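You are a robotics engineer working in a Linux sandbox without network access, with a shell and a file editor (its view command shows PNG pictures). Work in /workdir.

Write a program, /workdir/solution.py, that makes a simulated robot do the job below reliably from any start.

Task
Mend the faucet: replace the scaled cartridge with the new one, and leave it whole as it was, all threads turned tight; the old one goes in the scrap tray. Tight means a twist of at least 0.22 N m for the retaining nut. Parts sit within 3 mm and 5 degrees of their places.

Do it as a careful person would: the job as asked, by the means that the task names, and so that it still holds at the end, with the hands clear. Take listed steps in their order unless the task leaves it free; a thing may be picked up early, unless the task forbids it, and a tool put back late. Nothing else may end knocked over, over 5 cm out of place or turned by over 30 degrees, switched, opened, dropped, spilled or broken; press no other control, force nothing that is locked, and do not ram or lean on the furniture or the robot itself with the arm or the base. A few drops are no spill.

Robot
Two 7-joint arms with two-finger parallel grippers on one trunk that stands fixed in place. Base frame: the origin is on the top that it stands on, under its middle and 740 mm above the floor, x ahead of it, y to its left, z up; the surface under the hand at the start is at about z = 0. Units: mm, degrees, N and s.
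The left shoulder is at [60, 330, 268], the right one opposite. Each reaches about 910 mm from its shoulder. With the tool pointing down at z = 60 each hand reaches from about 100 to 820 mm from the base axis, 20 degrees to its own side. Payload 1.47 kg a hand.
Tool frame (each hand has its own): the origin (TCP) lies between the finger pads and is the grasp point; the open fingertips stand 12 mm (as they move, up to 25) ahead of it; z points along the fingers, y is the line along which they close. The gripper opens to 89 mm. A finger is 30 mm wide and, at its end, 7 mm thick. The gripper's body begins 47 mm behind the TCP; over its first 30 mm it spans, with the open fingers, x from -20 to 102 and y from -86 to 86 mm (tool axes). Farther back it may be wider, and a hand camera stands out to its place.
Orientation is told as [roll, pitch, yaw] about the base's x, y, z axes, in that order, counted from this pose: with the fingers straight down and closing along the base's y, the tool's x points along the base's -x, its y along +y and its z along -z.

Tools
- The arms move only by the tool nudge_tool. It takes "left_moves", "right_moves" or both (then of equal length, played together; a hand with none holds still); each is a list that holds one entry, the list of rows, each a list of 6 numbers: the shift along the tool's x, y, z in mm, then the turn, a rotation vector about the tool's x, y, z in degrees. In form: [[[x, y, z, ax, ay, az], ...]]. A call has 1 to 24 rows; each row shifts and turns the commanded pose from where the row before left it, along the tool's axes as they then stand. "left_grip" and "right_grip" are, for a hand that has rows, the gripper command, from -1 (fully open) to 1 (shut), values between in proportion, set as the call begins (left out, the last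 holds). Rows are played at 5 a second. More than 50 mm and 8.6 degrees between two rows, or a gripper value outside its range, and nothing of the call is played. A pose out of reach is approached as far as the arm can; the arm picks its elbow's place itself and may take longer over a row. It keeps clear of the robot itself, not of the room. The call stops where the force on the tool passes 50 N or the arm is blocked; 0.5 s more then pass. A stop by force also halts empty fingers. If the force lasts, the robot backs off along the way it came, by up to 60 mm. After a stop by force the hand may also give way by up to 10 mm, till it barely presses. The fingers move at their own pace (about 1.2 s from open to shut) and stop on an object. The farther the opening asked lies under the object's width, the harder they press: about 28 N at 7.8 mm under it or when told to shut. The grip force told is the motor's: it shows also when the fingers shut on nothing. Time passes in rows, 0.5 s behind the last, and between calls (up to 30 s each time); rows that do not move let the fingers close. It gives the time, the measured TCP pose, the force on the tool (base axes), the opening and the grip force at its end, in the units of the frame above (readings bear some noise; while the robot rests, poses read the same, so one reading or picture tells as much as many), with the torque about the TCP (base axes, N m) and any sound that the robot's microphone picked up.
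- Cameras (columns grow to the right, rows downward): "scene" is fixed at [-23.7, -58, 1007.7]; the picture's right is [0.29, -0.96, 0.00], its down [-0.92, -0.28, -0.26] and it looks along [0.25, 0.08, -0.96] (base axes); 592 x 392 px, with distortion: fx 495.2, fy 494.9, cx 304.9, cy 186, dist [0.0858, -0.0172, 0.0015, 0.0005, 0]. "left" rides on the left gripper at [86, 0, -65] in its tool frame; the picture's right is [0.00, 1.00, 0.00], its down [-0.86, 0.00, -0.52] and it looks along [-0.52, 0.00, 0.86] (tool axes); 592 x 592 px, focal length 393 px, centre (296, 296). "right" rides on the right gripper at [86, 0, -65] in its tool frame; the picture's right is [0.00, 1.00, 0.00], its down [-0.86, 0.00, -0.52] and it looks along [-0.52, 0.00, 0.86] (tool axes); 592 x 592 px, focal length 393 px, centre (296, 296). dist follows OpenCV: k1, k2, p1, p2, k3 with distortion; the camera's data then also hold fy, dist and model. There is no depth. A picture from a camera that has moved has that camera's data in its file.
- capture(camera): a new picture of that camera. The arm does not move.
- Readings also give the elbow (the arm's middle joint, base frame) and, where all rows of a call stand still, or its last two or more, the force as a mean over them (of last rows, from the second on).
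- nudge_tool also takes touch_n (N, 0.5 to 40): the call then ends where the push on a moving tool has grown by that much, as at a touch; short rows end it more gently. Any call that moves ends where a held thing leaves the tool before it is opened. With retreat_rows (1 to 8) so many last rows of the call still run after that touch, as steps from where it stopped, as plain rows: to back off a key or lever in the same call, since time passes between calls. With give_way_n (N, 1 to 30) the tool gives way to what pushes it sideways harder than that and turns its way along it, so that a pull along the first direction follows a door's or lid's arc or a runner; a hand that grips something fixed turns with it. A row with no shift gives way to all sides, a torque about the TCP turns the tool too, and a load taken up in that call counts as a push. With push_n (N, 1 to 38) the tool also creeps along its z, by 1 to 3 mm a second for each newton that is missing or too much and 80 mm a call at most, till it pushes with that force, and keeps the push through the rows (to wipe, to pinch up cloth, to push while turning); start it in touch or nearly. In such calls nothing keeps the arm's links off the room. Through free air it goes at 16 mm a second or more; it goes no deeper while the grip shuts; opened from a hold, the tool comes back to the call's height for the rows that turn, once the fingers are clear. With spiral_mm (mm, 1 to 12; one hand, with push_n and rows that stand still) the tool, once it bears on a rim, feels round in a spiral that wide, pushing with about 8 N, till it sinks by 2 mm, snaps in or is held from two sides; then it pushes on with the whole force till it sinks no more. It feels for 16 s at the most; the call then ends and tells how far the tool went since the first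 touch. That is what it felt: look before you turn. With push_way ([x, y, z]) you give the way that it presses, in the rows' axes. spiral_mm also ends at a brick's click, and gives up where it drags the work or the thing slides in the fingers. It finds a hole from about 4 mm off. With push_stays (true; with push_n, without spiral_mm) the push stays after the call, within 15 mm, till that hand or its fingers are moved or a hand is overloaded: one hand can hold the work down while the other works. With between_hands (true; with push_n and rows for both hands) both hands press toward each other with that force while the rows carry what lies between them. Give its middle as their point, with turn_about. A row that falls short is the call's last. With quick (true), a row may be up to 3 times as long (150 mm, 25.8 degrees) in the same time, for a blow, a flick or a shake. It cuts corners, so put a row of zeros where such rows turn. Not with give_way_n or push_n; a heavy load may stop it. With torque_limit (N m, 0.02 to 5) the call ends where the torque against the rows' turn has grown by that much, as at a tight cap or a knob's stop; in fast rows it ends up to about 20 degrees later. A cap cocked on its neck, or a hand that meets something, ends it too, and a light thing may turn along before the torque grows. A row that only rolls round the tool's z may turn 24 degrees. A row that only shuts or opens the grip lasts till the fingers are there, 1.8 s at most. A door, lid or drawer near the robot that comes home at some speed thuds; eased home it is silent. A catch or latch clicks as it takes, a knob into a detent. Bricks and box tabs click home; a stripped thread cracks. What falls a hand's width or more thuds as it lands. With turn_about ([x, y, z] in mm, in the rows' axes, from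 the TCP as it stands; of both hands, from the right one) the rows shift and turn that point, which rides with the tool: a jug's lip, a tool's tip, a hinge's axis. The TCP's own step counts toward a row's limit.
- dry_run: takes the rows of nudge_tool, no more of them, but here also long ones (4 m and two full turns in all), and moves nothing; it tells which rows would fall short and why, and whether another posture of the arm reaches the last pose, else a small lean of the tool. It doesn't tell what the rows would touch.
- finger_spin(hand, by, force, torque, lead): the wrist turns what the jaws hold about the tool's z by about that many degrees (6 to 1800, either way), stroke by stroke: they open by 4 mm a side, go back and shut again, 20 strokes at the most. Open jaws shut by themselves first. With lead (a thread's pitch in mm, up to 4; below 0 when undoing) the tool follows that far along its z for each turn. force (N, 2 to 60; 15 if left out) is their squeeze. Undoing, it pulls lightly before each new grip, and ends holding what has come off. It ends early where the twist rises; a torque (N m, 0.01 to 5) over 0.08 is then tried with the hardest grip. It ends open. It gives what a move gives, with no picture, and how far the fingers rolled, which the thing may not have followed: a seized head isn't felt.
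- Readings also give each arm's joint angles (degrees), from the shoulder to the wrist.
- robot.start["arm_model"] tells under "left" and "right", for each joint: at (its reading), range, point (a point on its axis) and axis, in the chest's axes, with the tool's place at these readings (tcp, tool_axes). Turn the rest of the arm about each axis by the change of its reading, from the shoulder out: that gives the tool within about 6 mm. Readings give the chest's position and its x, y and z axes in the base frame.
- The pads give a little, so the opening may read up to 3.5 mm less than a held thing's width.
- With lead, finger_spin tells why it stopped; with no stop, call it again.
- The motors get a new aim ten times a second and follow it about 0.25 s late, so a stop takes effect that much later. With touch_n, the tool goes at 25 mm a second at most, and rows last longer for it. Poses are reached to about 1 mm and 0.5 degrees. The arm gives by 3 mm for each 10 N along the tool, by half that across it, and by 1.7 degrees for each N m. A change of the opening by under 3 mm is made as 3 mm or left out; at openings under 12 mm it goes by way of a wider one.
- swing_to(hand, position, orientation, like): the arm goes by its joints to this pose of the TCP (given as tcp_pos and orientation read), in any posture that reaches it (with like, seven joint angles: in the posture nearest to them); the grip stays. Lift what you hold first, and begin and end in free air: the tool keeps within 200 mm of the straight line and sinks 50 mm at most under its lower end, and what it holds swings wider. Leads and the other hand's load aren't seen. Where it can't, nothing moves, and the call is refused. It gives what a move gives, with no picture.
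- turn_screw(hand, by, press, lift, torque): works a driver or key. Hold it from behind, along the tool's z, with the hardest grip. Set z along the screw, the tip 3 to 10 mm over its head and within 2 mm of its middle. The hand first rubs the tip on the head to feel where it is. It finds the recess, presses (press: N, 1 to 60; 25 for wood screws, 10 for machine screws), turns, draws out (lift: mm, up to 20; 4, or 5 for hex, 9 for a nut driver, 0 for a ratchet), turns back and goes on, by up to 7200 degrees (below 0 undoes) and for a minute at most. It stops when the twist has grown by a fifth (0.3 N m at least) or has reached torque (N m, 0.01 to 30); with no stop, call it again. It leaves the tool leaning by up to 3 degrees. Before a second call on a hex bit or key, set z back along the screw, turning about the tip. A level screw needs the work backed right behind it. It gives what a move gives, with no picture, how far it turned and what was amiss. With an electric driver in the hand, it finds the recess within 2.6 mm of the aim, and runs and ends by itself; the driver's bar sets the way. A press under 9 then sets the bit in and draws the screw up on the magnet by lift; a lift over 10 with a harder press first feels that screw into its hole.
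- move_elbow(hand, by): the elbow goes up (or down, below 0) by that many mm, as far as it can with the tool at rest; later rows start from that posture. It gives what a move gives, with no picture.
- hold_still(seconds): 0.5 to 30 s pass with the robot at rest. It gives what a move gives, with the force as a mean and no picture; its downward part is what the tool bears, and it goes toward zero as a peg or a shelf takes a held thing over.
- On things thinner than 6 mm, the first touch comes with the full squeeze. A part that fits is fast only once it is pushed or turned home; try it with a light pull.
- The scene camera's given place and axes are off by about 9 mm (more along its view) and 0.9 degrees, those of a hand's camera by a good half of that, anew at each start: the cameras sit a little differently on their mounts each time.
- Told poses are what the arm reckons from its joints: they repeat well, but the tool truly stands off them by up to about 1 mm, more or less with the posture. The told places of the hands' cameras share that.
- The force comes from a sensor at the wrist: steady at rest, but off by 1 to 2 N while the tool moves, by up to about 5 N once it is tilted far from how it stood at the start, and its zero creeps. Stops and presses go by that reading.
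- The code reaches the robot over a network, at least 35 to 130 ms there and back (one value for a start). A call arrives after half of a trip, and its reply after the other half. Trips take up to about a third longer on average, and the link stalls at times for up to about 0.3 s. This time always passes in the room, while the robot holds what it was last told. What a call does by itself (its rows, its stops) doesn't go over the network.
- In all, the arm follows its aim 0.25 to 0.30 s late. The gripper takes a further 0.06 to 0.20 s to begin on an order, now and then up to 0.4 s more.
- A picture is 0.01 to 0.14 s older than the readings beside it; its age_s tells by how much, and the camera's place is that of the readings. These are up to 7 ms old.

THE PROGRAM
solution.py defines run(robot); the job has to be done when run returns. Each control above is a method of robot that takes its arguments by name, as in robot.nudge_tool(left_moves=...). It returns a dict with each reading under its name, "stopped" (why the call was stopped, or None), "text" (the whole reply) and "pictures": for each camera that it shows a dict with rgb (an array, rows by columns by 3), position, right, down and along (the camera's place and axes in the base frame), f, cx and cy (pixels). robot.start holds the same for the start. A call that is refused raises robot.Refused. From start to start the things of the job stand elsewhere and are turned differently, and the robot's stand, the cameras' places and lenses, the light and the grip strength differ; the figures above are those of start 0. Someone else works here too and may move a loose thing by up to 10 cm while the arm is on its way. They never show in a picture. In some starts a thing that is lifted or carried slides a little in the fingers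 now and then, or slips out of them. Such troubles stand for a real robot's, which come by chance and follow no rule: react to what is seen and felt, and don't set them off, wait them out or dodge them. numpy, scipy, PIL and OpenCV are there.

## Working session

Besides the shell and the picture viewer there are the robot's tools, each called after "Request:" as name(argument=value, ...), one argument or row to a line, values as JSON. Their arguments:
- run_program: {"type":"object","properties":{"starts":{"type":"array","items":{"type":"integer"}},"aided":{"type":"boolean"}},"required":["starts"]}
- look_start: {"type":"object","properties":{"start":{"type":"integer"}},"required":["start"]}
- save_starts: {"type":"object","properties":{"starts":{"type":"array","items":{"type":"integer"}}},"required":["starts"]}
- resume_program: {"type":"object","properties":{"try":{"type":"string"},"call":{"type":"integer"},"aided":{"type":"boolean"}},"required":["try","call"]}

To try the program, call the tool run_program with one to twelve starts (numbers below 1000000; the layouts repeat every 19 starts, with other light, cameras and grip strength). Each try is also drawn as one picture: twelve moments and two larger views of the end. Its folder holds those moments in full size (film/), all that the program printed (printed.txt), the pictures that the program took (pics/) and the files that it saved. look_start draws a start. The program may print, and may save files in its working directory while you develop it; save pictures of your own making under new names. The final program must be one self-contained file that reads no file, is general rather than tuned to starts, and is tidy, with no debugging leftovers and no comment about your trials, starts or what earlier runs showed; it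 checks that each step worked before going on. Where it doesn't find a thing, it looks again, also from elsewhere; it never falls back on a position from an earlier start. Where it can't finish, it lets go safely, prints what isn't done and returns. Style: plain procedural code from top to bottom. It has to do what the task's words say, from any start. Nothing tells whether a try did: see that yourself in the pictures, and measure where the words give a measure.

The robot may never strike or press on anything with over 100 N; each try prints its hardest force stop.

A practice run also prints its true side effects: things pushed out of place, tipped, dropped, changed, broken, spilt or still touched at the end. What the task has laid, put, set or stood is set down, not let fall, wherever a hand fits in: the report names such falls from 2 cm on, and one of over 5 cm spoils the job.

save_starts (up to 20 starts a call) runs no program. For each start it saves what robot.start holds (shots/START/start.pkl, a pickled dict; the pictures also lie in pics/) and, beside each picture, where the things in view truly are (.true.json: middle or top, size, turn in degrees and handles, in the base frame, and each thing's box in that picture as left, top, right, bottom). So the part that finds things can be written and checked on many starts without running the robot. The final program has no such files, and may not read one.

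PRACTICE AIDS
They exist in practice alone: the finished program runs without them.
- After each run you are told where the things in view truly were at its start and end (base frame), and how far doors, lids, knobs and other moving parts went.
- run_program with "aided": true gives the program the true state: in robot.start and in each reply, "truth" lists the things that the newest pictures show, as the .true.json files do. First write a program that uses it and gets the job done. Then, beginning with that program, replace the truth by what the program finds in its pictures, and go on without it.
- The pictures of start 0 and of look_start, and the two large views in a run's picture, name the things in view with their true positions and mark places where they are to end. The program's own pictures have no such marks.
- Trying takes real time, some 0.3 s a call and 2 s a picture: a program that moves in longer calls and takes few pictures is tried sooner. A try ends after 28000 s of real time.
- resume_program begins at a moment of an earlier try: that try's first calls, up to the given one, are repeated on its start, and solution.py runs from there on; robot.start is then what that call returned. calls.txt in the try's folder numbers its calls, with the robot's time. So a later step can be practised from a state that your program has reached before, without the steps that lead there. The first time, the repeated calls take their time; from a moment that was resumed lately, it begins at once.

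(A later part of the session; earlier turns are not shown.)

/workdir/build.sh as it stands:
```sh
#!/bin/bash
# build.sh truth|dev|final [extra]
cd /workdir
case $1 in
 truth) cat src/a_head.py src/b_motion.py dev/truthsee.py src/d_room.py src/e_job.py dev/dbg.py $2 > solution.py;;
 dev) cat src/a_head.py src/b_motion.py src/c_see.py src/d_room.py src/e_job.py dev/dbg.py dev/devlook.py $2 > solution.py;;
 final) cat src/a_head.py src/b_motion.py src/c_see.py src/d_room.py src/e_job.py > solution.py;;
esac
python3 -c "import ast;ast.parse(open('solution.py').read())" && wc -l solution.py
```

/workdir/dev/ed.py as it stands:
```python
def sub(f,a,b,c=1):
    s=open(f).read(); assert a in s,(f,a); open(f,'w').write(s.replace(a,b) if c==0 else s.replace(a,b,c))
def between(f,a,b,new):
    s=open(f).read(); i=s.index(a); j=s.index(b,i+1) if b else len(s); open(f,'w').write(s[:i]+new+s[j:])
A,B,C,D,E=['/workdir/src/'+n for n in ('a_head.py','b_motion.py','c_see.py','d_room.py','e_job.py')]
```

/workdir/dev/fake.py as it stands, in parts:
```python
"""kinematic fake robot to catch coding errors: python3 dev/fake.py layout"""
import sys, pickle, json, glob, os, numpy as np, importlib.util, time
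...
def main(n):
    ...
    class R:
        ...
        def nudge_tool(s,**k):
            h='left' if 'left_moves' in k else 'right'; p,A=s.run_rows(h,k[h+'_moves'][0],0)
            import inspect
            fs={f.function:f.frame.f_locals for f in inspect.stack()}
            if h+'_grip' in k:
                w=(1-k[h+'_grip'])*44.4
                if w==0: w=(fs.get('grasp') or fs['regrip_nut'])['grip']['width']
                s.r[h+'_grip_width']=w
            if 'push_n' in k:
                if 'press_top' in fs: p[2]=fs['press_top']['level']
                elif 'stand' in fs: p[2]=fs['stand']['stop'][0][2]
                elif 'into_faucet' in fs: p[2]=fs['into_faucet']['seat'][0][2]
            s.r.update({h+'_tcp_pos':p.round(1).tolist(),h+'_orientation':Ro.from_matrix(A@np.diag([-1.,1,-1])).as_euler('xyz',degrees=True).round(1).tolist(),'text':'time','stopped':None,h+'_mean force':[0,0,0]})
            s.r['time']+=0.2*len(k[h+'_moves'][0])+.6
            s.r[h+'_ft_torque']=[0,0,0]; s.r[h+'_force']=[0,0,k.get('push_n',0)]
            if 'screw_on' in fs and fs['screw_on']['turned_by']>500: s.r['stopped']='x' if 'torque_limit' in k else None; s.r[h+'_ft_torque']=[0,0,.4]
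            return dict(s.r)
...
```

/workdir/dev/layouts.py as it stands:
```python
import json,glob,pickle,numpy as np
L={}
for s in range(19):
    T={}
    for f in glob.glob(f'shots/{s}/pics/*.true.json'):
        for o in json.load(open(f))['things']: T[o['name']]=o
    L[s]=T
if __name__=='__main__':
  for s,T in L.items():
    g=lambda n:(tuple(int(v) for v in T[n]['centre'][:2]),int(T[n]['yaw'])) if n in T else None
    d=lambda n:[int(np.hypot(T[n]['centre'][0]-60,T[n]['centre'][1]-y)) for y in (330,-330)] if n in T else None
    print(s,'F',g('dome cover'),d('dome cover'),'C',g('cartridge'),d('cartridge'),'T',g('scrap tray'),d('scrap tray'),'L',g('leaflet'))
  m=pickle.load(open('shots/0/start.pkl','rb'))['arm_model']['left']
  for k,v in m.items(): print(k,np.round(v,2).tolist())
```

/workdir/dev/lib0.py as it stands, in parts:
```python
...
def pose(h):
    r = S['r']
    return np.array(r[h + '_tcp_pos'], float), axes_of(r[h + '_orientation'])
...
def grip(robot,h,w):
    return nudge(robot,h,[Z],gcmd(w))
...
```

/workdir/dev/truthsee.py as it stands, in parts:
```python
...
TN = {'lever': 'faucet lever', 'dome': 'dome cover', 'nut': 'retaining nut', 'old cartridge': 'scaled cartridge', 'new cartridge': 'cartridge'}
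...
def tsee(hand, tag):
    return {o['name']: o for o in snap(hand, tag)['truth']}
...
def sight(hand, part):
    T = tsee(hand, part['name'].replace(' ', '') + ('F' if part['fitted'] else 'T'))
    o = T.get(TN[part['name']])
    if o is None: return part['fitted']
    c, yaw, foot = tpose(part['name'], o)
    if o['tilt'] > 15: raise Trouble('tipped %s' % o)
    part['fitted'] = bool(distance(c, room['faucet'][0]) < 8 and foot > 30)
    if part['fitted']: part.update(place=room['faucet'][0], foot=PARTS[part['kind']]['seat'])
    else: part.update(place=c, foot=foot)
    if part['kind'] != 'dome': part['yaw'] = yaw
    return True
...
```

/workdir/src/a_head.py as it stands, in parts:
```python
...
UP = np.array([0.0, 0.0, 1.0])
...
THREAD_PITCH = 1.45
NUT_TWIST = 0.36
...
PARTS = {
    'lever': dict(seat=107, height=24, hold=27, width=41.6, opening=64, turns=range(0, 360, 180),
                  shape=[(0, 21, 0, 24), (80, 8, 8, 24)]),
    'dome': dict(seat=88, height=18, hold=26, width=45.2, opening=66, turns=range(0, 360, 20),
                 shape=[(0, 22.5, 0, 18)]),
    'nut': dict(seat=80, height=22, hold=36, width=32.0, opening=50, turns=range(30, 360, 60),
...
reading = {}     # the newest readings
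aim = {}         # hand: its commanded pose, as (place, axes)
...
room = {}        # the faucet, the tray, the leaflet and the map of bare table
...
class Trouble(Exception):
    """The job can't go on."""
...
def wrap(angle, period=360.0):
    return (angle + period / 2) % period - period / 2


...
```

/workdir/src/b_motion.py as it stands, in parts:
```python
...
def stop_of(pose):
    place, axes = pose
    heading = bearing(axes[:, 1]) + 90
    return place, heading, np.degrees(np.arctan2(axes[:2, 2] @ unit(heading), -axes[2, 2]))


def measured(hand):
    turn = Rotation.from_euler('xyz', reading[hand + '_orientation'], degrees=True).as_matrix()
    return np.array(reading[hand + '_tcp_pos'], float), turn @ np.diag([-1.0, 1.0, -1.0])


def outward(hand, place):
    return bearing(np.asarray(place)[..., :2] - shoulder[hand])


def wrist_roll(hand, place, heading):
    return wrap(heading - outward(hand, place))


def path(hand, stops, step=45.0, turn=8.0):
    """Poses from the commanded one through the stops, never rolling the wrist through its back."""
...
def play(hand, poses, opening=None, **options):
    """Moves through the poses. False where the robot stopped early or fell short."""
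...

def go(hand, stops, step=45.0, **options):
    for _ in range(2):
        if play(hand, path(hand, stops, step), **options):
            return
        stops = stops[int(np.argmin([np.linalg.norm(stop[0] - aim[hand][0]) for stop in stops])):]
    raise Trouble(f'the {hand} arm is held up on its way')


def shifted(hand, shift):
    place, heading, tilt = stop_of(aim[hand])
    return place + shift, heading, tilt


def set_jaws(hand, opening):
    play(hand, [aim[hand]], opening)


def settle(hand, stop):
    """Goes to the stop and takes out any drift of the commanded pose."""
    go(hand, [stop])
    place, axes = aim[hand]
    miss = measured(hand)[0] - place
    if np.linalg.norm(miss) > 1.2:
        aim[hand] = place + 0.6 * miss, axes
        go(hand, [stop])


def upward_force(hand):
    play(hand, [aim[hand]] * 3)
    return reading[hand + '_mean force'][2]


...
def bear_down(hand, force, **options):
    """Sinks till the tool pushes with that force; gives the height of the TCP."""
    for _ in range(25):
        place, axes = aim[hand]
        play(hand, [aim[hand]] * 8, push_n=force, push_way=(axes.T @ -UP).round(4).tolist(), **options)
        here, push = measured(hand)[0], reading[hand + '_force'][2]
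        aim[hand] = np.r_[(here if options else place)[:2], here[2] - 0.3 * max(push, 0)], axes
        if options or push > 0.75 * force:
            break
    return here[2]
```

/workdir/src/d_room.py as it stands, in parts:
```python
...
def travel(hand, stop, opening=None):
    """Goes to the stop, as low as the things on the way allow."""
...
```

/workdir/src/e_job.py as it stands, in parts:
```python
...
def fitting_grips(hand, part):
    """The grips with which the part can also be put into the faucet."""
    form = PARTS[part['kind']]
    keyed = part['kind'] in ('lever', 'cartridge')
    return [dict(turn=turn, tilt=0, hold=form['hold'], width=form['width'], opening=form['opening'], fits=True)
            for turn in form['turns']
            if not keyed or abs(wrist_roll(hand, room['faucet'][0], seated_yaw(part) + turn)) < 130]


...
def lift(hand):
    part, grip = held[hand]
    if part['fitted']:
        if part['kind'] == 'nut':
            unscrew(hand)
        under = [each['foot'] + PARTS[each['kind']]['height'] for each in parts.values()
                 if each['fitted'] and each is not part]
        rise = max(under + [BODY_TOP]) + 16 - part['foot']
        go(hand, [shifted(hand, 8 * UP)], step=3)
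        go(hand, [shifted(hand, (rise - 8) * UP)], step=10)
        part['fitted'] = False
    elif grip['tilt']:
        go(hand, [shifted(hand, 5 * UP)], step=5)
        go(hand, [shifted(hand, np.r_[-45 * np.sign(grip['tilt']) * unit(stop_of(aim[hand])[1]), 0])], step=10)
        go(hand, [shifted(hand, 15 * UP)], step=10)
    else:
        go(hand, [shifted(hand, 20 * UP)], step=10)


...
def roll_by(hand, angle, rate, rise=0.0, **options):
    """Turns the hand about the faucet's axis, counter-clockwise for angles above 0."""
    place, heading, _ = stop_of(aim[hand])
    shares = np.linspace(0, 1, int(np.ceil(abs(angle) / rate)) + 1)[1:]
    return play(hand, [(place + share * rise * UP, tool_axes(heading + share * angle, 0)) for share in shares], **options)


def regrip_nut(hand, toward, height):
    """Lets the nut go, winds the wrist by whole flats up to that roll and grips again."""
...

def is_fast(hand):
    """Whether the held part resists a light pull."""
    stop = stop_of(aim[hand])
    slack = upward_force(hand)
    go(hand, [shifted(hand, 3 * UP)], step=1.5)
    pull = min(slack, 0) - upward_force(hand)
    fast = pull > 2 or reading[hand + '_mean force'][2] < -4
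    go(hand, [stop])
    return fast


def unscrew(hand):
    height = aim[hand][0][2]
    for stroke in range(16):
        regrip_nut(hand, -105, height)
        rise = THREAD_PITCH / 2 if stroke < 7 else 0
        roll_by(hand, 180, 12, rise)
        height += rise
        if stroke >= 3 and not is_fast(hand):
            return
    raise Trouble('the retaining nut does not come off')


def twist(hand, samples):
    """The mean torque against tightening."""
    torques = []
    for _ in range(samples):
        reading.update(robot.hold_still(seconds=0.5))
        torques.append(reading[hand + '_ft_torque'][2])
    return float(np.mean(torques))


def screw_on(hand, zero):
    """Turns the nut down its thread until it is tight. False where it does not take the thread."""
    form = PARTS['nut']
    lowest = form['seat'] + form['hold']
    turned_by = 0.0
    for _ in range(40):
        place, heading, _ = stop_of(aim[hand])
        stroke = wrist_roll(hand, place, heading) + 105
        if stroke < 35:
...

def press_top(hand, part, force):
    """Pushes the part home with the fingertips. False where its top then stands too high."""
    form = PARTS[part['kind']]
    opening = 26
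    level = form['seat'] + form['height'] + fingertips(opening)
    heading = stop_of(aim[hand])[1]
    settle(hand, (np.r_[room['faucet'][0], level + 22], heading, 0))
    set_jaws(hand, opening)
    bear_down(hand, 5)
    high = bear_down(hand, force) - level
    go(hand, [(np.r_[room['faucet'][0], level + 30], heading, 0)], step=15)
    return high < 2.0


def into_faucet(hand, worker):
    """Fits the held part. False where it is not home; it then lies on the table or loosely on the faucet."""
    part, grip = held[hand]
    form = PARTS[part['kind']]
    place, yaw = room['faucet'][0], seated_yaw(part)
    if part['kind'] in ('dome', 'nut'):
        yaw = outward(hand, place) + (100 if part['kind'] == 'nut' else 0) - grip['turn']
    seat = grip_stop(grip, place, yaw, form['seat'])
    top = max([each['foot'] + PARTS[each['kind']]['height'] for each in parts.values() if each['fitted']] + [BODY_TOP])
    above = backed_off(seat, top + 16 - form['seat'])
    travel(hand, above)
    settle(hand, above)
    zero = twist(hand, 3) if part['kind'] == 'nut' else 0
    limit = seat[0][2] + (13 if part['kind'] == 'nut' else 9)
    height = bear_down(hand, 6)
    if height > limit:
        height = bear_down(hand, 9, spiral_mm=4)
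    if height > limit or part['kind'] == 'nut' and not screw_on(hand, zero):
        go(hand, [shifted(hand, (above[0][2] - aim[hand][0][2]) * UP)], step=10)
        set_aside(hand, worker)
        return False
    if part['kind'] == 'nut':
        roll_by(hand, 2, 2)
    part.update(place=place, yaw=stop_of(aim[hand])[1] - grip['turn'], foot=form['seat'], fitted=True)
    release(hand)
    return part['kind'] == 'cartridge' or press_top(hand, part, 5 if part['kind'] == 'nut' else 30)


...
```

```bash
cd /workdir; grep -v -E "^[0-9]+ +T " runs/023_start114/log.txt | sed -E 's/ q \[[^]]*\]//; s/ o \[[^,]*,[^,]*, / o[/; s/\(.(cartridge|scaled cartridge)., \[(229|253)[^)]*\),?//g' | cut -c1-165 | awk '/into_tray\/travel/{f=1} f' | grep -v -E "regrip_nut/(set_jaws|roll_by|settle)|grasp/(settle|ease)" | head -150
```

```text
160 t282 into_tray/travel l [252.6, -254.8, 155.8] o[99.9] F [-0.1, 0.1, -0.3] Tz 0.0 w 9.0 
   snap 15 tray [ ('dome cover', [249.0, 150.0], 0.0, -80.0, 0), ('faucet lever', [356.0, -30.0], 0.0, -60.0, 0), ]
162 t284 into_tray/stand/travel l [251.9, -255.5, 108.0] o[99.9] F [-0.6, 0.1, -0.2] Tz 0.01 w 9.0 
163 t286 into_tray/stand/bear_down l [252.2, -255.2, 92.2] o[99.9] F [0.0, -0.2, -0.1] Tz 0.01 w 9.0 {'push_n': 4}
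164 t288 into_tray/stand/bear_down l [252.4, -255.7, 85.9] o[99.9] F [-0.5, -0.4, 3.1] Tz 0.01 w 9.0 {'push_n': 4}
165 t289 stand/release/set_jaws l [252.4, -254.7, 84.3] o[99.9] F [-0.1, -0.2, 1.8] Tz 0.0 w 30.1 {'grip': 0.32}
166 t290 into_tray/stand/release l [252.5, -255.2, 133.1] o[99.9] F [-0.1, 0.1, -0.2] Tz 0.01 w 30.1 
168 t294 hover_over/travel l [229.6, 242.0, 130.7] o[134.8] F [-0.2, 0.0, 0.3] Tz 0.01 w 30.1 {'grip': 0.32}
   snap 16 newcartridgeT [ ('dome cover', [249.0, 150.0], 0.0, -80.0, 0), ('faucet lever', [356.0, -30.0], 0.0, -60.0, 0)]
173 t300 grasp/set_jaws l [230.2, 241.7, 81.1] o[134.7] F [-0.2, -0.4, 0.3] Tz 0.01 w 9.0 {'grip': 1.0}
174 t301 lift l [229.7, 241.6, 101.6] o[134.8] F [-0.2, -0.1, -0.4] Tz 0.0 w 9.0 
175 t305 into_faucet/travel l [202.4, 0.3, 186.0] o[109.9] F [-0.3, -0.1, -0.2] Tz 0.0 w 9.0 
176 t306 into_faucet/settle l [202.7, 0.3, 185.8] o[109.9] F [-0.2, -0.4, -0.2] Tz 0.01 w 9.0 
177 t308 into_faucet/bear_down l [202.3, -0.3, 167.2] o[109.9] F [0.3, -0.7, 0.4] Tz 0.01 w 9.0 {'push_n': 6}
178 t311 into_faucet/bear_down l [202.4, -0.3, 152.5] o[109.9] F [1.5, -1.1, -0.1] Tz -0.01 w 9.0 {'push_n': 6}
179 t313 into_faucet/bear_down l [202.8, -0.3, 133.4] o[109.9] F [0.6, -0.7, -0.3] Tz 0.0 w 9.0 {'push_n': 6}
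180 t315 into_faucet/bear_down l [202.6, -0.5, 127.0] o[109.9] F [-1.0, -0.3, 5.2] Tz 0.0 w 9.0 {'push_n': 6}
181 t317 into_faucet/release/set_jaws l [202.5, -0.4, 126.9] o[109.9] F [-0.4, -0.4, 0.2] Tz 0.01 w 30.1 {'grip': 0.32}
182 t318 into_faucet/release l [202.0, 0.1, 174.7] o[109.9] F [-0.3, -0.2, 0.1] Tz 0.0 w 30.1 
184 t321 hover_over/travel l [337.6, 89.7, 84.8] o[139.7] F [-0.3, -0.4, 0.1] Tz 0.0 w 49.9 {'grip': -0.13}
   snap 17 nutT [('cartridge', [202.0, 2.0], 46.0, -70.0, 0), ('retaining nut', [339.0, 89.0], 0.0, 50.0, 0), ('dome cover', [249.0, 150.0], 0.0, -80.0, 0), ('faucet
187 t322 hover_over/travel l [338.3, 88.6, 85.2] o[139.6] F [-0.4, -0.3, -0.1] Tz 0.0 w 49.9 {'grip': -0.13}
   snap 18 nutT [('cartridge', [202.0, 2.0], 46.0, -70.0, 0), ('retaining nut', [339.0, 89.0], 0.0, 50.0, 0), ('dome cover', [249.0, 150.0], 0.0, -80.0, 0), ('faucet
191 t327 grasp/set_jaws l [338.4, 88.1, 35.1] o[139.6] F [-0.2, -0.1, 0.3] Tz 0.01 w 32.0 {'grip': 1.0}
192 t328 lift l [338.4, 88.6, 54.9] o[139.6] F [-0.3, -0.2, -0.6] Tz 0.01 w 32.0 
193 t332 into_faucet/travel l [202.1, -0.5, 170.7] o[-146.7] F [0.0, -0.1, -0.6] Tz 0.0 w 32.0 
194 t332 into_faucet/settle l [202.3, -0.2, 170.8] o[-146.7] F [0.1, -0.1, -0.4] Tz 0.01 w 32.0 
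195 t333 into_faucet/settle l [203.5, -0.4, 171.8] o[-146.7] F [0.0, 0.0, -0.3] Tz 0.0 w 32.0 
199 t339 into_faucet/bear_down l [203.2, 0.3, 152.6] o[-146.7] F [-0.3, -0.2, -0.3] Tz 0.01 w 32.0 {'push_n': 6}
200 t341 into_faucet/bear_down l [203.1, 0.3, 132.7] o[-146.7] F [-0.1, -0.4, -0.4] Tz 0.0 w 32.0 {'push_n': 6}
201 t343 into_faucet/bear_down l [203.3, 0.1, 119.2] o[-146.7] F [-2.5, 3.6, 9.3] Tz 0.02 w 32.0 {'push_n': 6}
202 t348 into_faucet/screw_on/roll_by l [202.3, -0.1, 118.6] o[8.3] F [-4.4, 0.4, 5.8] Tz 0.04 w 32.0 {'torque_limit': 0.14}
208 t357 into_faucet/screw_on/bear_down l [203.4, 0.1, 119.6] o[-171.6] F [-1.0, 1.5, 3.0] Tz 0.02 w 32.0 {'push_n': 3}
209 t361 into_faucet/screw_on/roll_by l [202.2, -0.3, 118.7] o[8.2] F [-3.0, 1.2, 2.1] Tz 0.04 w 32.0 {'torque_limit': 0.14}
214 t369 into_faucet/screw_on/bear_down l [203.2, -0.2, 119.7] o[-171.8] F [-0.9, 1.0, 3.1] Tz 0.0 w 32.0 {'push_n': 3}
215 t373 into_faucet/screw_on/roll_by l [202.6, -0.0, 118.8] o[8.0] F [-2.9, 0.4, 1.5] Tz 0.03 w 32.0 {'torque_limit': 0.14}
220 t381 into_faucet/screw_on/bear_down l [203.0, 0.1, 118.7] o[-171.8] F [-1.2, 1.6, 3.0] Tz 0.0 w 32.0 {'push_n': 3}
221 t385 into_faucet/screw_on/roll_by l [202.6, -0.3, 117.9] o[8.0] F [-3.5, 0.1, 1.6] Tz 0.04 w 32.0 {'torque_limit': 0.14}
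222 t386 screw_on/is_fast/upward_force l [202.6, -0.3, 117.9] o[8.0] F [-3.5, 0.1, 1.4] Tz 0.04 w 32.0 
223 t387 into_faucet/screw_on/is_fast l [202.6, -0.3, 117.9] o[8.0] F [-1.7, -3.5, -4.7] Tz 0.0 w 32.0 
224 t389 screw_on/is_fast/upward_force l [202.6, -0.3, 117.9] o[8.0] F [-1.7, -3.6, -4.7] Tz 0.01 w 32.0 
225 t390 into_faucet/screw_on/is_fast l [202.6, -0.3, 117.9] o[8.0] F [-3.8, 0.3, 1.8] Tz 0.01 w 32.0 
231 t399 into_faucet/screw_on/bear_down l [203.2, 0.1, 117.4] o[-171.8] F [-0.3, 2.3, 4.5] Tz 0.04 w 32.0 {'push_n': 3}
232 t402 into_faucet/screw_on/roll_by l [202.4, 0.0, 116.5] o[8.1] F [-0.1, -1.1, 0.3] Tz 0.02 w 32.0 {'torque_limit': 0.14}
233 t404 screw_on/is_fast/upward_force l [202.4, 0.0, 116.5] o[8.3] F [-0.5, -0.1, 0.3] Tz -0.02 w 32.0 
234 t405 into_faucet/screw_on/is_fast l [202.4, 0.0, 116.5] o[8.3] F [1.5, -3.5, -4.1] Tz -0.03 w 32.0 
235 t406 screw_on/is_fast/upward_force l [202.4, 0.0, 116.5] o[8.3] F [1.6, -3.7, -4.4] Tz 0.01 w 32.0 
236 t407 into_faucet/screw_on/is_fast l [202.4, 0.0, 116.5] o[8.3] F [-0.4, -0.1, 0.3] Tz 0.03 w 32.0 
242 t416 into_faucet/screw_on/bear_down l [202.9, -0.2, 117.0] o[-171.9] F [-1.0, 0.6, 1.9] Tz -0.03 w 32.0 {'push_n': 3}
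243 t418 into_faucet/screw_on/bear_down l [202.9, -0.2, 117.0] o[-171.9] F [-0.9, -0.5, 0.9] Tz -0.02 w 32.0 {'push_n': 3}
244 t421 into_faucet/screw_on/bear_down l [202.9, -0.2, 116.9] o[-171.9] F [1.5, -2.2, 0.3] Tz 0.03 w 32.0 {'push_n': 3}
245 t423 into_faucet/screw_on/bear_down l [202.9, -0.2, 116.9] o[-171.9] F [-0.5, 2.1, 5.2] Tz 0.04 w 32.0 {'push_n': 3}
246 t426 into_faucet/screw_on/roll_by l [202.9, -0.3, 116.2] o[27.5] F [-0.2, -0.3, 0.3] Tz -0.17 w 32.0 {'torque_limit': 0.14}
   >> stopped in row 15 (left hand): the torque grew by the amount asked; the commanded pose is now the measured one
250 t431 screw_on/is_fast/upward_force l [202.9, -0.3, 116.2] o[27.8] F [-0.2, 0.1, 0.5] Tz 0.02 w 32.0 
251 t432 into_faucet/screw_on/is_fast l [202.9, -0.3, 116.2] o[27.8] F [1.6, -3.5, -4.4] Tz 0.0 w 32.0 
252 t434 screw_on/is_fast/upward_force l [202.9, -0.3, 116.2] o[27.8] F [1.8, -3.5, -4.6] Tz -0.01 w 32.0 
253 t434 into_faucet/screw_on/is_fast l [202.9, -0.3, 116.2] o[27.8] F [-0.3, 0.1, 0.2] Tz 0.05 w 32.0 
258 t443 into_faucet/screw_on/bear_down l [202.7, -0.3, 116.2] o[-152.1] F [-0.1, 1.0, 3.3] Tz 0.11 w 32.0 {'push_n': 3}
259 t444 into_faucet/screw_on/roll_by l [202.7, -0.3, 116.2] o[-153.3] F [-1.6, 2.9, 4.6] Tz -0.14 w 32.0 {'torque_limit': 0.14}
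   >> stopped in row 2 (left hand): the torque grew by the amount asked; the commanded pose is now the measured one
263 t448 into_faucet/screw_on/roll_by l [202.6, -0.3, 116.1] o[-154.0] F [0.7, -1.5, 0.2] Tz -0.17 w 32.0 {'torque_limit': 0.14}
   >> stopped in row 2 (left hand): the torque grew by the amount asked; the commanded pose is now the measured one
267 t452 into_faucet/screw_on/roll_by l [202.7, -0.3, 116.1] o[-155.2] F [0.0, -0.2, 0.7] Tz 0.3 w 32.0 
272 t458 into_faucet/screw_on/roll_by l [202.7, -0.3, 116.1] o[-157.1] F [-0.4, -0.2, 0.6] Tz 0.17 w 32.0 
277 t463 into_faucet/screw_on/roll_by l [202.7, -0.3, 116.1] o[-158.9] F [-0.1, -0.5, 0.2] Tz 0.5 w 32.0 
282 t468 into_faucet/screw_on/roll_by l [202.7, -0.3, 116.1] o[-160.6] F [-0.5, -0.6, 0.1] Tz 0.58 w 32.0 
295 t482 into_faucet/screw_on/roll_by l [202.7, -0.2, 116.1] o[-162.5] F [-1.0, -1.6, 0.1] Tz 0.55 w 32.0 
300 t488 into_faucet/screw_on/roll_by l [202.8, -0.2, 116.1] o[-164.5] F [-0.6, -1.0, 0.1] Tz 0.68 w 32.3 
313 t502 into_faucet/screw_on/roll_by l [202.9, -0.2, 116.0] o[-166.3] F [-0.4, -1.0, 0.1] Tz 0.92 w 32.3 
326 t516 into_faucet/roll_by l [202.7, -0.2, 116.0] o[-166.6] F [-0.1, 0.3, 0.6] Tz -0.42 w 32.0 
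327 t517 into_faucet/release/set_jaws l [202.8, -0.3, 116.0] o[-165.7] F [-0.3, -0.2, 0.1] Tz 0.01 w 50.6 {'grip': -0.13}
328 t519 into_faucet/release l [202.6, -0.5, 166.3] o[-165.7] F [0.0, -0.2, 0.0] Tz 0.01 w 50.6 
329 t520 into_faucet/press_top/settle l [203.3, 0.4, 148.9] o[-165.7] F [-0.5, 0.2, 0.0] Tz 0.01 w 50.6 
330 t521 into_faucet/press_top/set_jaws l [203.3, 0.3, 149.1] o[-165.7] F [-0.1, -0.2, 0.0] Tz 0.01 w 26.2 {'grip': 0.41}
331 t523 into_faucet/press_top/bear_down l [202.7, 0.3, 132.2] o[-165.7] F [-0.3, -0.4, 0.0] Tz 0.01 w 26.2 {'push_n': 5}
332 t526 into_faucet/press_top/bear_down l [203.0, -0.4, 126.5] o[-165.7] F [-1.6, 0.1, 4.9] Tz 0.03 w 26.2 {'push_n': 5}
333 t528 into_faucet/press_top/bear_down l [203.0, -0.4, 126.5] o[-165.7] F [-1.7, -0.2, 4.9] Tz 0.02 w 26.2 {'push_n': 5}
334 t529 into_faucet/press_top l [202.8, 0.2, 156.1] o[-165.7] F [-0.3, -0.1, 0.1] Tz 0.01 w 26.2 
336 t533 hover_over/travel l [246.9, 150.1, 74.8] o[140.2] F [-0.3, -0.1, 0.2] Tz 0.02 w 66.6 {'grip': -0.49}
   snap 19 domeT [('cartridge', [202.0, 2.0], 46.0, -70.0, 0), ('dome cover', [249.0, 150.0], 0.0, -80.0, 0), ('faucet lever', [356.0, -30.0], 0.0, -60.0, 0)]
341 t539 grasp/set_jaws l [248.8, 150.2, 25.4] o[140.2] F [-0.4, -0.3, 0.3] Tz 0.01 w 46.7 {'grip': 1.0}
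342 t540 lift l [248.4, 150.2, 45.4] o[140.2] F [-0.2, -0.3, 0.1] Tz 0.01 w 46.7 
343 t544 into_faucet/travel l [203.2, -0.2, 161.6] o[113.5] F [-0.2, -0.3, -0.2] Tz 0.0 w 46.7 
344 t544 into_faucet/settle l [203.2, -0.3, 161.5] o[113.5] F [-0.4, -0.1, -0.2] Tz 0.01 w 46.7 
345 t547 into_faucet/bear_down l [203.9, -0.4, 141.0] o[113.4] F [-0.3, -0.4, -0.1] Tz 0.01 w 46.7 {'push_n': 6}
346 t549 into_faucet/bear_down l [203.8, -0.1, 121.5] o[113.4] F [0.0, 0.1, -0.1] Tz 0.01 w 46.7 {'push_n': 6}
347 t551 into_faucet/bear_down l [203.5, -0.6, 114.7] o[113.5] F [-1.9, 2.0, 5.7] Tz 0.01 w 46.7 {'push_n': 6}
348 t553 into_faucet/release/set_jaws l [203.4, -0.5, 114.7] o[113.5] F [-0.4, -0.2, 0.2] Tz 0.01 w 65.6 {'grip': -0.49}
349 t554 into_faucet/release l [203.3, -0.2, 162.4] o[113.5] F [-0.4, -0.2, 0.0] Tz 0.01 w 65.6 
350 t555 into_faucet/press_top/settle l [203.4, -0.9, 152.5] o[113.5] F [-0.2, -0.4, 0.5] Tz 0.01 w 65.6 
351 t556 into_faucet/press_top/set_jaws l [203.3, -0.9, 152.5] o[113.5] F [-0.4, -0.4, 0.2] Tz 0.0 w 25.6 {'grip': 0.41}
352 t559 into_faucet/press_top/bear_down l [203.4, -0.2, 136.2] o[113.5] F [0.0, -0.1, 0.0] Tz 0.01 w 25.6 {'push_n': 5}
353 t561 into_faucet/press_top/bear_down l [203.7, -0.5, 132.2] o[113.4] F [-1.0, 1.6, 5.4] Tz 0.01 w 25.6 {'push_n': 5}
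354 t564 into_faucet/press_top/bear_down l [204.5, -1.4, 130.0] o[113.8] F [-5.5, 11.3, 29.4] Tz 0.01 w 29.4 {'push_n': 30}
   >> heard: snap
355 t565 into_faucet/press_top l [203.3, -0.4, 140.2] o[113.8] F [0.1, -0.2, 0.2] Tz 0.0 w 26.2 
   >> stopped in row 2 (left hand): the held thing left the tool; the commanded pose is now the measured one
356 t566 into_faucet/press_top l [202.5, -0.2, 160.8] o[113.4] F [-0.2, -0.2, 0.0] Tz 0.0 w 26.2 
358 t569 hover_over/travel l [338.1, 0.5, 76.5] o[120.0] F [-0.5, -0.5, 0.0] Tz 0.01 w 64.3 {'grip': -0.44}
   snap 20 leverT [('cartridge', [202.0, 2.0], 46.0, -70.0, 0), ('dome cover', [203.0, 0.0], 88.0, -106.0, 0), ('faucet lever', [356.0, -30.0], 0.0, -60.0, 0)]
362 t574 grasp/set_jaws l [338.9, -0.8, 26.6] o[119.9] F [-0.2, -0.3, 0.3] Tz 0.01 w 41.6 {'grip': 1.0}
363 t576 lift l [338.9, -0.8, 46.7] o[120.0] F [-0.2, -0.3, -1.2] Tz 0.01 w 41.6 
364 t579 into_faucet/travel l [202.8, 0.3, 162.8] o[110.2] F [-0.1, -0.2, -0.8] Tz 0.0 w 41.6 
365 t580 into_faucet/settle l [202.7, 0.3, 162.3] o[110.2] F [-0.3, -0.3, -1.1] Tz 0.0 w 41.6 
366 t582 into_faucet/bear_down l [202.6, 0.2, 142.4] o[110.2] F [-0.4, -0.1, -1.0] Tz 0.0 w 41.6 {'push_n': 6}
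367 t584 into_faucet/bear_down l [202.9, 0.2, 134.7] o[110.2] F [-0.9, 1.2, 3.0] Tz 0.01 w 41.6 {'push_n': 6}
368 t587 into_faucet/bear_down l [202.9, 0.2, 134.7] o[110.2] F [-1.5, 2.3, 5.3] Tz 0.01 w 41.6 {'push_n': 6}
369 t589 into_faucet/release/set_jaws l [202.8, 0.3, 134.7] o[110.2] F [-0.3, -0.3, 0.2] Tz 0.0 w 64.3 {'grip': -0.44}
370 t590 into_faucet/release l [202.7, -0.3, 182.9] o[110.2] F [-0.1, 0.0, 0.1] Tz 0.01 w 64.3 
371 t591 into_faucet/press_top/settle l [202.6, 0.1, 177.1] o[110.2] F [-0.1, -0.3, 0.2] Tz 0.01 w 64.3 
372 t592 into_faucet/press_top/set_jaws l [202.6, 0.0, 177.1] o[110.2] F [-0.1, -0.2, 0.2] Tz 0.02 w 25.6 {'grip': 0.41}
373 t595 into_faucet/press_top/bear_down l [203.0, 0.2, 160.8] o[110.2] F [-0.3, -0.4, 0.2] Tz 0.01 w 25.6 {'push_n': 5}
374 t597 into_faucet/press_top/bear_down l [203.1, 0.2, 156.9] o[110.2] F [-0.8, 0.9, 3.2] Tz 0.0 w 25.6 {'push_n': 5}
375 t599 into_faucet/press_top/bear_down l [203.1, 0.1, 156.9] o[110.2] F [-1.2, 1.8, 5.2] Tz 0.0 w 25.6 {'push_n': 5}
376 t602 into_faucet/press_top/bear_down l [203.8, 0.4, 155.4] o[110.2] F [-7.1, 14.2, 30.6] Tz -0.01 w 26.9 {'push_n': 30}
   >> heard: snap
377 t603 into_faucet/press_top l [203.1, -0.2, 181.9] o[110.2] F [-0.1, -0.3, 0.2] Tz 0.0 w 25.6 
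378 t606 let_go_safely/retire/travel l [259.5, 110.0, 445.7] o[129.1] F [-0.3, -0.2, 0.0] Tz 0.0 w 25.6 
379 t607 let_go_safely/retire l [278.3, 190.2, 596.1] o[144.0] F [-0.6, -0.4, 0.0] Tz 0.01 w 25.6 
380 t608 let_go_safely/retire l [279.2, 189.8, 599.6] o[143.9] F [0.0, -0.3, 0.1] Tz 0.0 w 25.6 
```

```bash
cd /workdir; python3 - <<'E'
import sys; sys.path.insert(0,'dev')
from ed import *
between(B,"def go(hand","def shifted",'''def go(hand, stops, step=45.0, **options):
    """Moves through the stops in free air, and notes any drift of the commanded pose."""
    for _ in range(2):
        if play(hand, path(hand, stops, step), **options):
            miss = measured(hand)[0] - aim[hand][0]
            if np.linalg.norm(miss) > 1.2 and np.linalg.norm(reading[hand + '_force']) < 2.5:
                aim[hand] = aim[hand][0] + miss * (1 - 0.5 / np.linalg.norm(miss)), aim[hand][1]
            return
        stops = stops[int(np.argmin([np.linalg.norm(stop[0] - aim[hand][0]) for stop in stops])):]
    raise Trouble(f'the {hand} arm is held up on its way')


''')
between(B,"def settle(hand, stop):","def upward_force",'''def settle(hand, stop):
    go(hand, [stop])
    if np.linalg.norm(aim[hand][0] - stop[0]) > 0.1:
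        go(hand, [stop])


''')
sub(B,"here[2] - 0.3 * max(push, 0)","here[2] - 0.4 * max(push, 0)")
between(E,"def is_fast(hand):","def twist(",'''def is_fast(hand):
    """Whether the held part resists a light pull."""
    stop = stop_of(aim[hand])
    play(hand, path(hand, [(stop[0] + 4 * UP, *stop[1:])], step=2))
    fast = upward_force(hand) < -2.8
    play(hand, path(hand, [stop]))
    return fast


def unscrew(hand):
    height = aim[hand][0][2]
    for stroke in range(16):
        regrip_nut(hand, -110, height)
        rise = THREAD_PITCH / 2 if stroke < 6 else 0
        roll_by(hand, 180, 15, rise)
        height += rise
        if stroke >= 5 and not is_fast(hand):
            return
    raise Trouble('the retaining nut does not come off')


''')
between(E,"def screw_on(","def press_top(",'''def tighten(hand, zero):
    """Turns the seated nut in small steps until the measured twist is enough."""
    for _ in range(16):
        roll_by(hand, -2, 2)
        torque = twist(hand, 3) - zero
        if torque > NUT_TWIST - 0.05:
            torque = twist(hand, 12) - zero
        slipping = reading[hand + '_grip_width'] > PARTS['nut']['width'] + 1
        if torque > NUT_TWIST or slipping and torque > 0.27:
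            print(f'The nut is turned with {torque:.2f} N m.')
            roll_by(hand, 2, 2)
            return True
        if slipping:
            break
    return False


def screw_on(hand, zero):
    """Turns the nut down its thread and tight. False where it does not take the thread."""
    lowest = PARTS['nut']['seat'] + PARTS['nut']['hold']
    turns = 0.0
    for _ in range(30):
        roll = wrist_roll(hand, *stop_of(aim[hand])[:2])
        if roll < -65:
            if turns > 3.4 and not is_fast(hand):
                break
            regrip_nut(hand, 110, lowest + max(0, 3 - turns) * THREAD_PITCH)
            continue
        stroke = min(roll + 100, 180)
        free = roll_by(hand, -stroke, 12, -2 * THREAD_PITCH * stroke / 360, torque_limit=0.14)
        turns += (roll - wrist_roll(hand, *stop_of(aim[hand])[:2])) / 360
        if not free and (twist(hand, 3) - zero > 0.04 or turns > 2.7) and tighten(hand, zero):
            return True
    return False


''')
sub(E,"    opening = 26\n","    opening = 18\n")
sub(E,"""    settle(hand, (np.r_[room['faucet'][0], level + 22], heading, 0))
    set_jaws(hand, opening)
""","""    set_jaws(hand, opening)
    settle(hand, (np.r_[room['faucet'][0], level + 10], heading, 0))
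""")
sub(E,"""    if part['kind'] == 'nut':
        roll_by(hand, 2, 2)
""","")
sub(E,"""    if part['kind'] in ('dome', 'nut'):
        yaw = outward(hand, place) + (100 if part['kind'] == 'nut' else 0) - grip['turn']""","""    if part['kind'] == 'nut':
        yaw = outward(hand, place) + 90 - grip['turn']""")
sub(E,"""    keyed = part['kind'] in ('lever', 'cartridge')
""","")
sub(E,"if not keyed or abs(","if part['kind'] == 'nut' or abs(")
sub('dev/truthsee.py',"""    o = T.get(TN[part['name']])
""","""    if part['name'] == 'new cartridge' and not part.get('wide'):
        part['wide'] = 1; back = stop_of(aim[hand]); p = np.r_[room['faucet'][0], 330]
        travel(hand, (p, outward(hand, p) + wrist_roll(hand, *back[:2]), 20)); tsee(hand, 'wide'); travel(hand, back)
    o = T.get(TN[part['name']])
""")
sub('dev/truthsee.py',"if part['kind'] != 'dome': part['yaw'] = yaw","if part['kind'] != 'dome': part['yaw'] += wrap(yaw - part['yaw'], 60 if part['kind'] == 'nut' else 360)")
sub('dev/fake.py',"fs['screw_on']['turned_by']>500","fs['screw_on']['turns']>2")
E
./build.sh truth; python3 dev/fake.py 0
```

```text
813 solution.py
0   l lever [338.   0.] 300 tilt 0;   l dome [248. 150.] 280 tilt 0;   l nut [338.  90.] -10 tilt 0;   l old cartridge [ 253. -255.] 100 tilt 0;The nut is turned with 0.40 N m.
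 sim 300 cpu 17.3
```

Request:
run_program(
  starts=[115,116,117,118,121,122,124,125,127,128,131,132],
  aided=true,
)

```text
start 115: the program ran to its end; ended at 277 s after 158 calls; force stops 0; side effects: none; picture: runs/024_start115/film.png
truly, at the start (base frame, mm): cartridge middle [18.0, 143.0, 37.0], turned 105.0 degrees; dome cover middle [203.0, 100.0, 97.0], turned -70.0 degrees; faucet lever middle [214.0, 68.0, 119.0], turned -70.0 degrees; faucet scrap top [216.0, -139.0, 4.0], turned -115.0 degrees; leaflet middle [501.0, 62.0, 133.0], turned -100.0 degrees
truly, at the end (base frame, mm): cartridge middle [18.0, 143.0, 37.0], turned 105.0 degrees; retaining nut middle [324.0, 99.0, 11.0], turned 130.0 degrees; dome cover middle [113.0, -95.0, 9.0], turned -67.0 degrees; faucet lever middle [340.0, 239.0, 12.0], turned -20.0 degrees; scaled cartridge middle [217.0, -139.0, 41.0], turned -170.0 degrees; faucet scrap top [216.0, -139.0, 4.0], turned -115.0 degrees
Done: take the lever off
Done: take the dome cover off
Done: unscrew the retaining nut
Done: put the old cartridge into the tray
Giving up: the left arm is held up on its way. Not done: put the new cartridge in; screw the retaining nut tight; put the dome cover on; put the lever on

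start 116: the program ran to its end; ended at 518 s after 338 calls; force stops 0; side effects: none; picture: runs/024_start116/film.png
truly, at the start (base frame, mm): cartridge middle [202.0, 329.0, 37.0], turned 22.0 degrees; dome cover middle [285.0, 210.0, 97.0], turned -115.0 degrees; faucet lever middle [271.0, 180.0, 119.0], turned -115.0 degrees; faucet scrap top [68.0, 135.0, 4.0], turned -158.0 degrees; leaflet middle [499.0, 65.0, 133.0], turned -144.0 degrees
truly, at the end (base frame, mm): dome cover middle [285.0, 210.0, 97.0], turned -114.0 degrees; faucet lever middle [271.0, 180.0, 119.0], turned -115.0 degrees; scaled cartridge middle [69.0, 135.0, 41.0], turned -170.0 degrees; faucet scrap top [68.0, 135.0, 4.0], turned -158.0 degrees
Done: take the lever off
Done: take the dome cover off
Done: unscrew the retaining nut
Done: put the old cartridge into the tray
Done: put the new cartridge in
The nut is turned with 0.43 N m.
Done: screw the retaining nut tight
Done: put the dome cover on
Done: put the lever on

start 117: the program ran to its end; ended at 471 s after 286 calls; force stops 0; side effects: none; picture: runs/024_start117/film.png
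truly, at the start (base frame, mm): cartridge middle [83.0, -133.0, 37.0], turned -65.0 degrees; dome cover middle [285.0, -210.0, 97.0], turned -25.0 degrees; faucet lever middle [315.0, -224.0, 119.0], turned -25.0 degrees; faucet scrap top [372.0, -443.0, 4.0], turned -9.0 degrees; leaflet middle [605.0, -34.0, 133.0], turned -41.0 degrees; scrap tray middle [372.0, -443.0, 13.0], turned -9.0 degrees
truly, at the end (base frame, mm): cartridge middle [284.0, -210.0, 83.0], turned -25.0 degrees; dome cover middle [285.0, -210.0, 97.0], turned -24.0 degrees; faucet lever middle [315.0, -224.0, 119.0], turned -25.0 degrees; scaled cartridge middle [373.0, -441.0, 41.0], turned -110.0 degrees; faucet scrap top [372.0, -443.0, 4.0], turned -9.0 degrees
Done: take the lever off
Done: take the dome cover off
Done: unscrew the retaining nut
Done: put the old cartridge into the tray
Done: put the new cartridge in
The nut is turned with 0.39 N m.
Done: screw the retaining nut tight
Done: put the dome cover on
Done: put the lever on

start 118: the program ran to its end; ended at 280 s after 196 calls; force stops 0; side effects: none; picture: runs/024_start118/film.png
truly, at the start (base frame, mm): cartridge middle [147.0, 125.0, 37.0], turned 109.0 degrees; dome cover middle [253.0, -150.0, 97.0], turned -70.0 degrees; faucet lever middle [264.0, -182.0, 119.0], turned -70.0 degrees; leaflet middle [472.0, -172.0, 133.0], turned -86.0 degrees
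truly, at the end (base frame, mm): cartridge middle [147.0, 125.0, 37.0], turned 109.0 degrees; retaining nut middle [164.0, 32.0, 11.0], turned 30.0 degrees; dome cover middle [147.0, -43.0, 9.0], turned -120.0 degrees; faucet lever middle [271.0, 32.0, 12.0], turned 60.0 degrees; scaled cartridge middle [192.0, -439.0, 41.0], turned -130.0 degrees; faucet scrap top [191.0, -440.0, 4.0], turned -106.0 degrees; scrap tray middle [191.0, -440.0, 13.0], turned -106.0 degrees; leaflet middle [472.0, -172.0, 133.0], turned -86.0 degrees
Done: take the lever off
Done: take the dome cover off
Done: unscrew the retaining nut
Done: put the old cartridge into the tray
Giving up: the right arm is held up on its way. Not done: put the new cartridge in; screw the retaining nut tight; put the dome cover on; put the lever on
The right hand could not be lifted away.

start 121: the program ran to its end; ended at 262 s after 147 calls; force stops 0; side effects: none; picture: runs/024_start121/film.png
truly, at the start (base frame, mm): cartridge middle [96.0, -53.0, 37.0], turned 73.0 degrees; dome cover middle [214.0, -139.0, 97.0], turned -25.0 degrees; faucet lever middle [245.0, -153.0, 119.0], turned -25.0 degrees; faucet scrap top [377.0, -358.0, 4.0], turned -30.0 degrees; scrap tray middle [377.0, -358.0, 13.0], turned -30.0 degrees; leaflet middle [443.0, -47.0, 133.0], turned -61.0 degrees
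truly, at the end (base frame, mm): cartridge middle [96.0, -72.0, 37.0], turned 73.0 degrees; retaining nut middle [140.0, 162.0, 11.0], turned -70.0 degrees; dome cover middle [80.0, 101.0, 9.0], turned 0.0 degrees; faucet lever middle [187.0, 71.0, 12.0], turned 60.0 degrees; scaled cartridge middle [377.0, -357.0, 41.0], turned -90.0 degrees; faucet scrap top [377.0, -358.0, 4.0], turned -30.0 degrees
Done: take the lever off
Done: take the dome cover off
Done: unscrew the retaining nut
Done: put the old cartridge into the tray
Giving up: the right arm is held up on its way. Not done: put the new cartridge in; screw the retaining nut tight; put the dome cover on; put the lever on

start 122: the program ran to its end; ended at 290 s after 158 calls; force stops 0; side effects: none; picture: runs/024_start122/film.png
truly, at the start (base frame, mm): cartridge middle [42.0, 103.0, 37.0], turned 54.0 degrees; dome cover middle [214.0, -139.0, 97.0], turned -25.0 degrees; faucet lever middle [245.0, -153.0, 119.0], turned -25.0 degrees; faucet scrap top [353.0, -282.0, 4.0], turned -10.0 degrees; leaflet middle [363.0, 20.0, 133.0], turned -42.0 degrees; scrap tray middle [353.0, -282.0, 13.0], turned -10.0 degrees
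truly, at the end (base frame, mm): cartridge middle [213.0, -139.0, 83.0], turned -25.0 degrees; retaining nut middle [122.0, -10.0, 11.0], turned 178.0 degrees; dome cover middle [484.0, -306.0, 9.0], turned -60.0 degrees; faucet lever middle [334.0, -436.0, 12.0], turned -20.0 degrees; scaled cartridge middle [354.0, -281.0, 41.0], turned -90.0 degrees; faucet scrap top [353.0, -282.0, 4.0], turned -10.0 degrees
Done: take the lever off
Done: take the dome cover off
Done: unscrew the retaining nut
Done: put the old cartridge into the tray
Done: put the new cartridge in
The nut slipped from the fingers; looking for it.
Giving up: tipped {'name': 'retaining nut', 'centre': [122.0, -10.0, 11.0], 'size': [34.0, 37.0, 22.0], 'yaw': 178.0, 'tilt': 180, 'foot_top_z': [0.0, 22.0]}. Not done: screw the retaining nut tight; put the dome cover on; put the lever on

start 124: the program ran to its end; ended at 563 s after 337 calls; force stops 0; side effects: none; picture: runs/024_start124/film.png
truly, at the start (base frame, mm): cartridge middle [235.0, -342.0, 37.0], turned -104.0 degrees; dome cover middle [285.0, -210.0, 97.0], turned -25.0 degrees; faucet lever middle [315.0, -224.0, 119.0], turned -25.0 degrees; faucet scrap top [425.0, -464.0, 4.0], turned -58.0 degrees; leaflet middle [454.0, -28.0, 133.0], turned -37.0 degrees; scrap tray middle [425.0, -464.0, 13.0], turned -58.0 degrees
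truly, at the end (base frame, mm): dome cover middle [285.0, -210.0, 97.0], turned -25.0 degrees; faucet lever middle [315.0, -224.0, 119.0], turned -25.0 degrees; scaled cartridge middle [425.0, -463.0, 41.0], turned -20.0 degrees; faucet scrap top [425.0, -464.0, 4.0], turned -58.0 degrees
Done: take the lever off
Done: take the dome cover off
Done: unscrew the retaining nut
Done: put the old cartridge into the tray
Done: put the new cartridge in
The nut is turned with 0.38 N m.
Done: screw the retaining nut tight
Done: put the dome cover on
Done: put the lever on

start 125: the program ran to its end; ended at 516 s after 318 calls; force stops 0; side effects: none; picture: runs/024_start125/film.png
truly, at the start (base frame, mm): cartridge middle [79.0, 70.0, 37.0], turned 79.0 degrees; dome cover middle [214.0, -139.0, 97.0], turned -25.0 degrees; faucet lever middle [245.0, -153.0, 119.0], turned -25.0 degrees; faucet scrap top [397.0, -349.0, 4.0], turned -18.0 degrees; leaflet middle [367.0, 31.0, 133.0], turned -44.0 degrees; scrap tray middle [397.0, -349.0, 13.0], turned -18.0 degrees
truly, at the end (base frame, mm): cartridge middle [213.0, -138.0, 83.0], turned -25.0 degrees; dome cover middle [214.0, -139.0, 97.0], turned -25.0 degrees; faucet lever middle [245.0, -153.0, 119.0], turned -25.0 degrees; scaled cartridge middle [396.0, -347.0, 41.0], turned -90.0 degrees; faucet scrap top [397.0, -349.0, 4.0], turned -18.0 degrees
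Done: take the lever off
Done: take the dome cover off
Done: unscrew the retaining nut
Done: put the old cartridge into the tray
Done: put the new cartridge in
The nut is turned with 0.38 N m.
Done: screw the retaining nut tight
Done: put the dome cover on
Done: put the lever on

start 127: the program ran to its end; ended at 503 s after 327 calls; force stops 0; side effects: none; picture: runs/024_start127/film.png
truly, at the start (base frame, mm): cartridge middle [186.0, 151.0, 37.0], turned -98.0 degrees; dome cover middle [253.0, -50.0, 97.0], turned -70.0 degrees; faucet lever middle [264.0, -81.0, 119.0], turned -70.0 degrees; faucet scrap top [290.0, -281.0, 4.0], turned -76.0 degrees; scrap tray middle [290.0, -281.0, 13.0], turned -76.0 degrees; leaflet middle [544.0, -121.0, 133.0], turned -75.0 degrees
truly, at the end (base frame, mm): cartridge middle [253.0, -49.0, 83.0], turned -71.0 degrees; dome cover middle [253.0, -50.0, 97.0], turned -70.0 degrees; faucet lever middle [265.0, -81.0, 119.0], turned -70.0 degrees; scaled cartridge middle [291.0, -280.0, 41.0], turned -160.0 degrees; faucet scrap top [291.0, -281.0, 4.0], turned -76.0 degrees
Done: take the lever off
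Done: take the dome cover off
Done: unscrew the retaining nut
Done: put the old cartridge into the tray
Done: put the new cartridge in
The nut is turned with 0.41 N m.
Done: screw the retaining nut tight
Done: put the dome cover on
Done: put the lever on

start 128: the program ran to its end; ended at 501 s after 318 calls; force stops 0; side effects: none; picture: runs/024_start128/film.png
truly, at the start (base frame, mm): cartridge middle [134.0, -95.0, 37.0], turned 156.0 degrees; dome cover middle [285.0, -210.0, 97.0], turned -25.0 degrees; faucet lever middle [315.0, -224.0, 119.0], turned -25.0 degrees; faucet scrap top [466.0, -390.0, 4.0], turned -68.0 degrees; leaflet middle [423.0, -35.0, 133.0], turned -38.0 degrees; scrap tray middle [466.0, -390.0, 13.0], turned -68.0 degrees
truly, at the end (base frame, mm): cartridge middle [284.0, -209.0, 83.0], turned -25.0 degrees; dome cover middle [285.0, -210.0, 97.0], turned -25.0 degrees; faucet lever middle [315.0, -224.0, 119.0], turned -25.0 degrees; scaled cartridge middle [467.0, -388.0, 41.0], turned -90.0 degrees; faucet scrap top [466.0, -390.0, 4.0], turned -68.0 degrees
Done: take the lever off
Done: take the dome cover off
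Done: unscrew the retaining nut
Done: put the old cartridge into the tray
Done: put the new cartridge in
The nut is turned with 0.47 N m.
Done: screw the retaining nut tight
Done: put the dome cover on
Done: put the lever on

start 131: the program ran to its end; ended at 516 s after 323 calls; force stops 0; side effects: none; picture: runs/024_start131/film.png
truly, at the start (base frame, mm): cartridge middle [162.0, -2.0, 37.0], turned -174.0 degrees; dome cover middle [214.0, -139.0, 97.0], turned -25.0 degrees; faucet lever middle [245.0, -153.0, 119.0], turned -25.0 degrees; faucet scrap top [344.0, -264.0, 4.0], turned -37.0 degrees; leaflet middle [471.0, -52.0, 133.0], turned -37.0 degrees; scrap tray middle [344.0, -264.0, 13.0], turned -37.0 degrees
truly, at the end (base frame, mm): cartridge middle [213.0, -138.0, 83.0], turned -25.0 degrees; dome cover middle [214.0, -139.0, 97.0], turned -25.0 degrees; faucet lever middle [245.0, -154.0, 119.0], turned -25.0 degrees; scaled cartridge middle [343.0, -263.0, 41.0], turned -30.0 degrees; faucet scrap top [344.0, -264.0, 4.0], turned -37.0 degrees
Done: take the lever off
Done: take the dome cover off
Done: unscrew the retaining nut
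Done: put the old cartridge into the tray
Done: put the new cartridge in
The nut is turned with 0.38 N m.
Done: screw the retaining nut tight
Done: put the dome cover on
Done: put the lever on

start 132: the program ran to its end; ended at 559 s after 354 calls; force stops 0; side effects: none; picture: runs/024_start132/film.png
truly, at the start (base frame, mm): cartridge middle [85.0, 23.0, 37.0], turned -175.0 degrees; dome cover middle [253.0, 0.0, 97.0], turned -70.0 degrees; faucet lever middle [264.0, -32.0, 119.0], turned -70.0 degrees; faucet scrap top [267.0, -197.0, 4.0], turned -106.0 degrees; leaflet middle [537.0, -70.0, 133.0], turned -99.0 degrees; scrap tray middle [267.0, -197.0, 13.0], turned -106.0 degrees
truly, at the end (base frame, mm): dome cover middle [253.0, 0.0, 97.0], turned -70.0 degrees; faucet lever middle [264.0, -32.0, 119.0], turned -70.0 degrees; scaled cartridge middle [267.0, -196.0, 41.0], turned -60.0 degrees; faucet scrap top [267.0, -197.0, 4.0], turned -106.0 degrees
Done: take the lever off
Done: take the dome cover off
Done: unscrew the retaining nut
Done: put the old cartridge into the tray
Done: put the new cartridge in
The nut is turned with 0.44 N m.
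Done: screw the retaining nut tight
Done: put the dome cover on
Done: put the lever on
```

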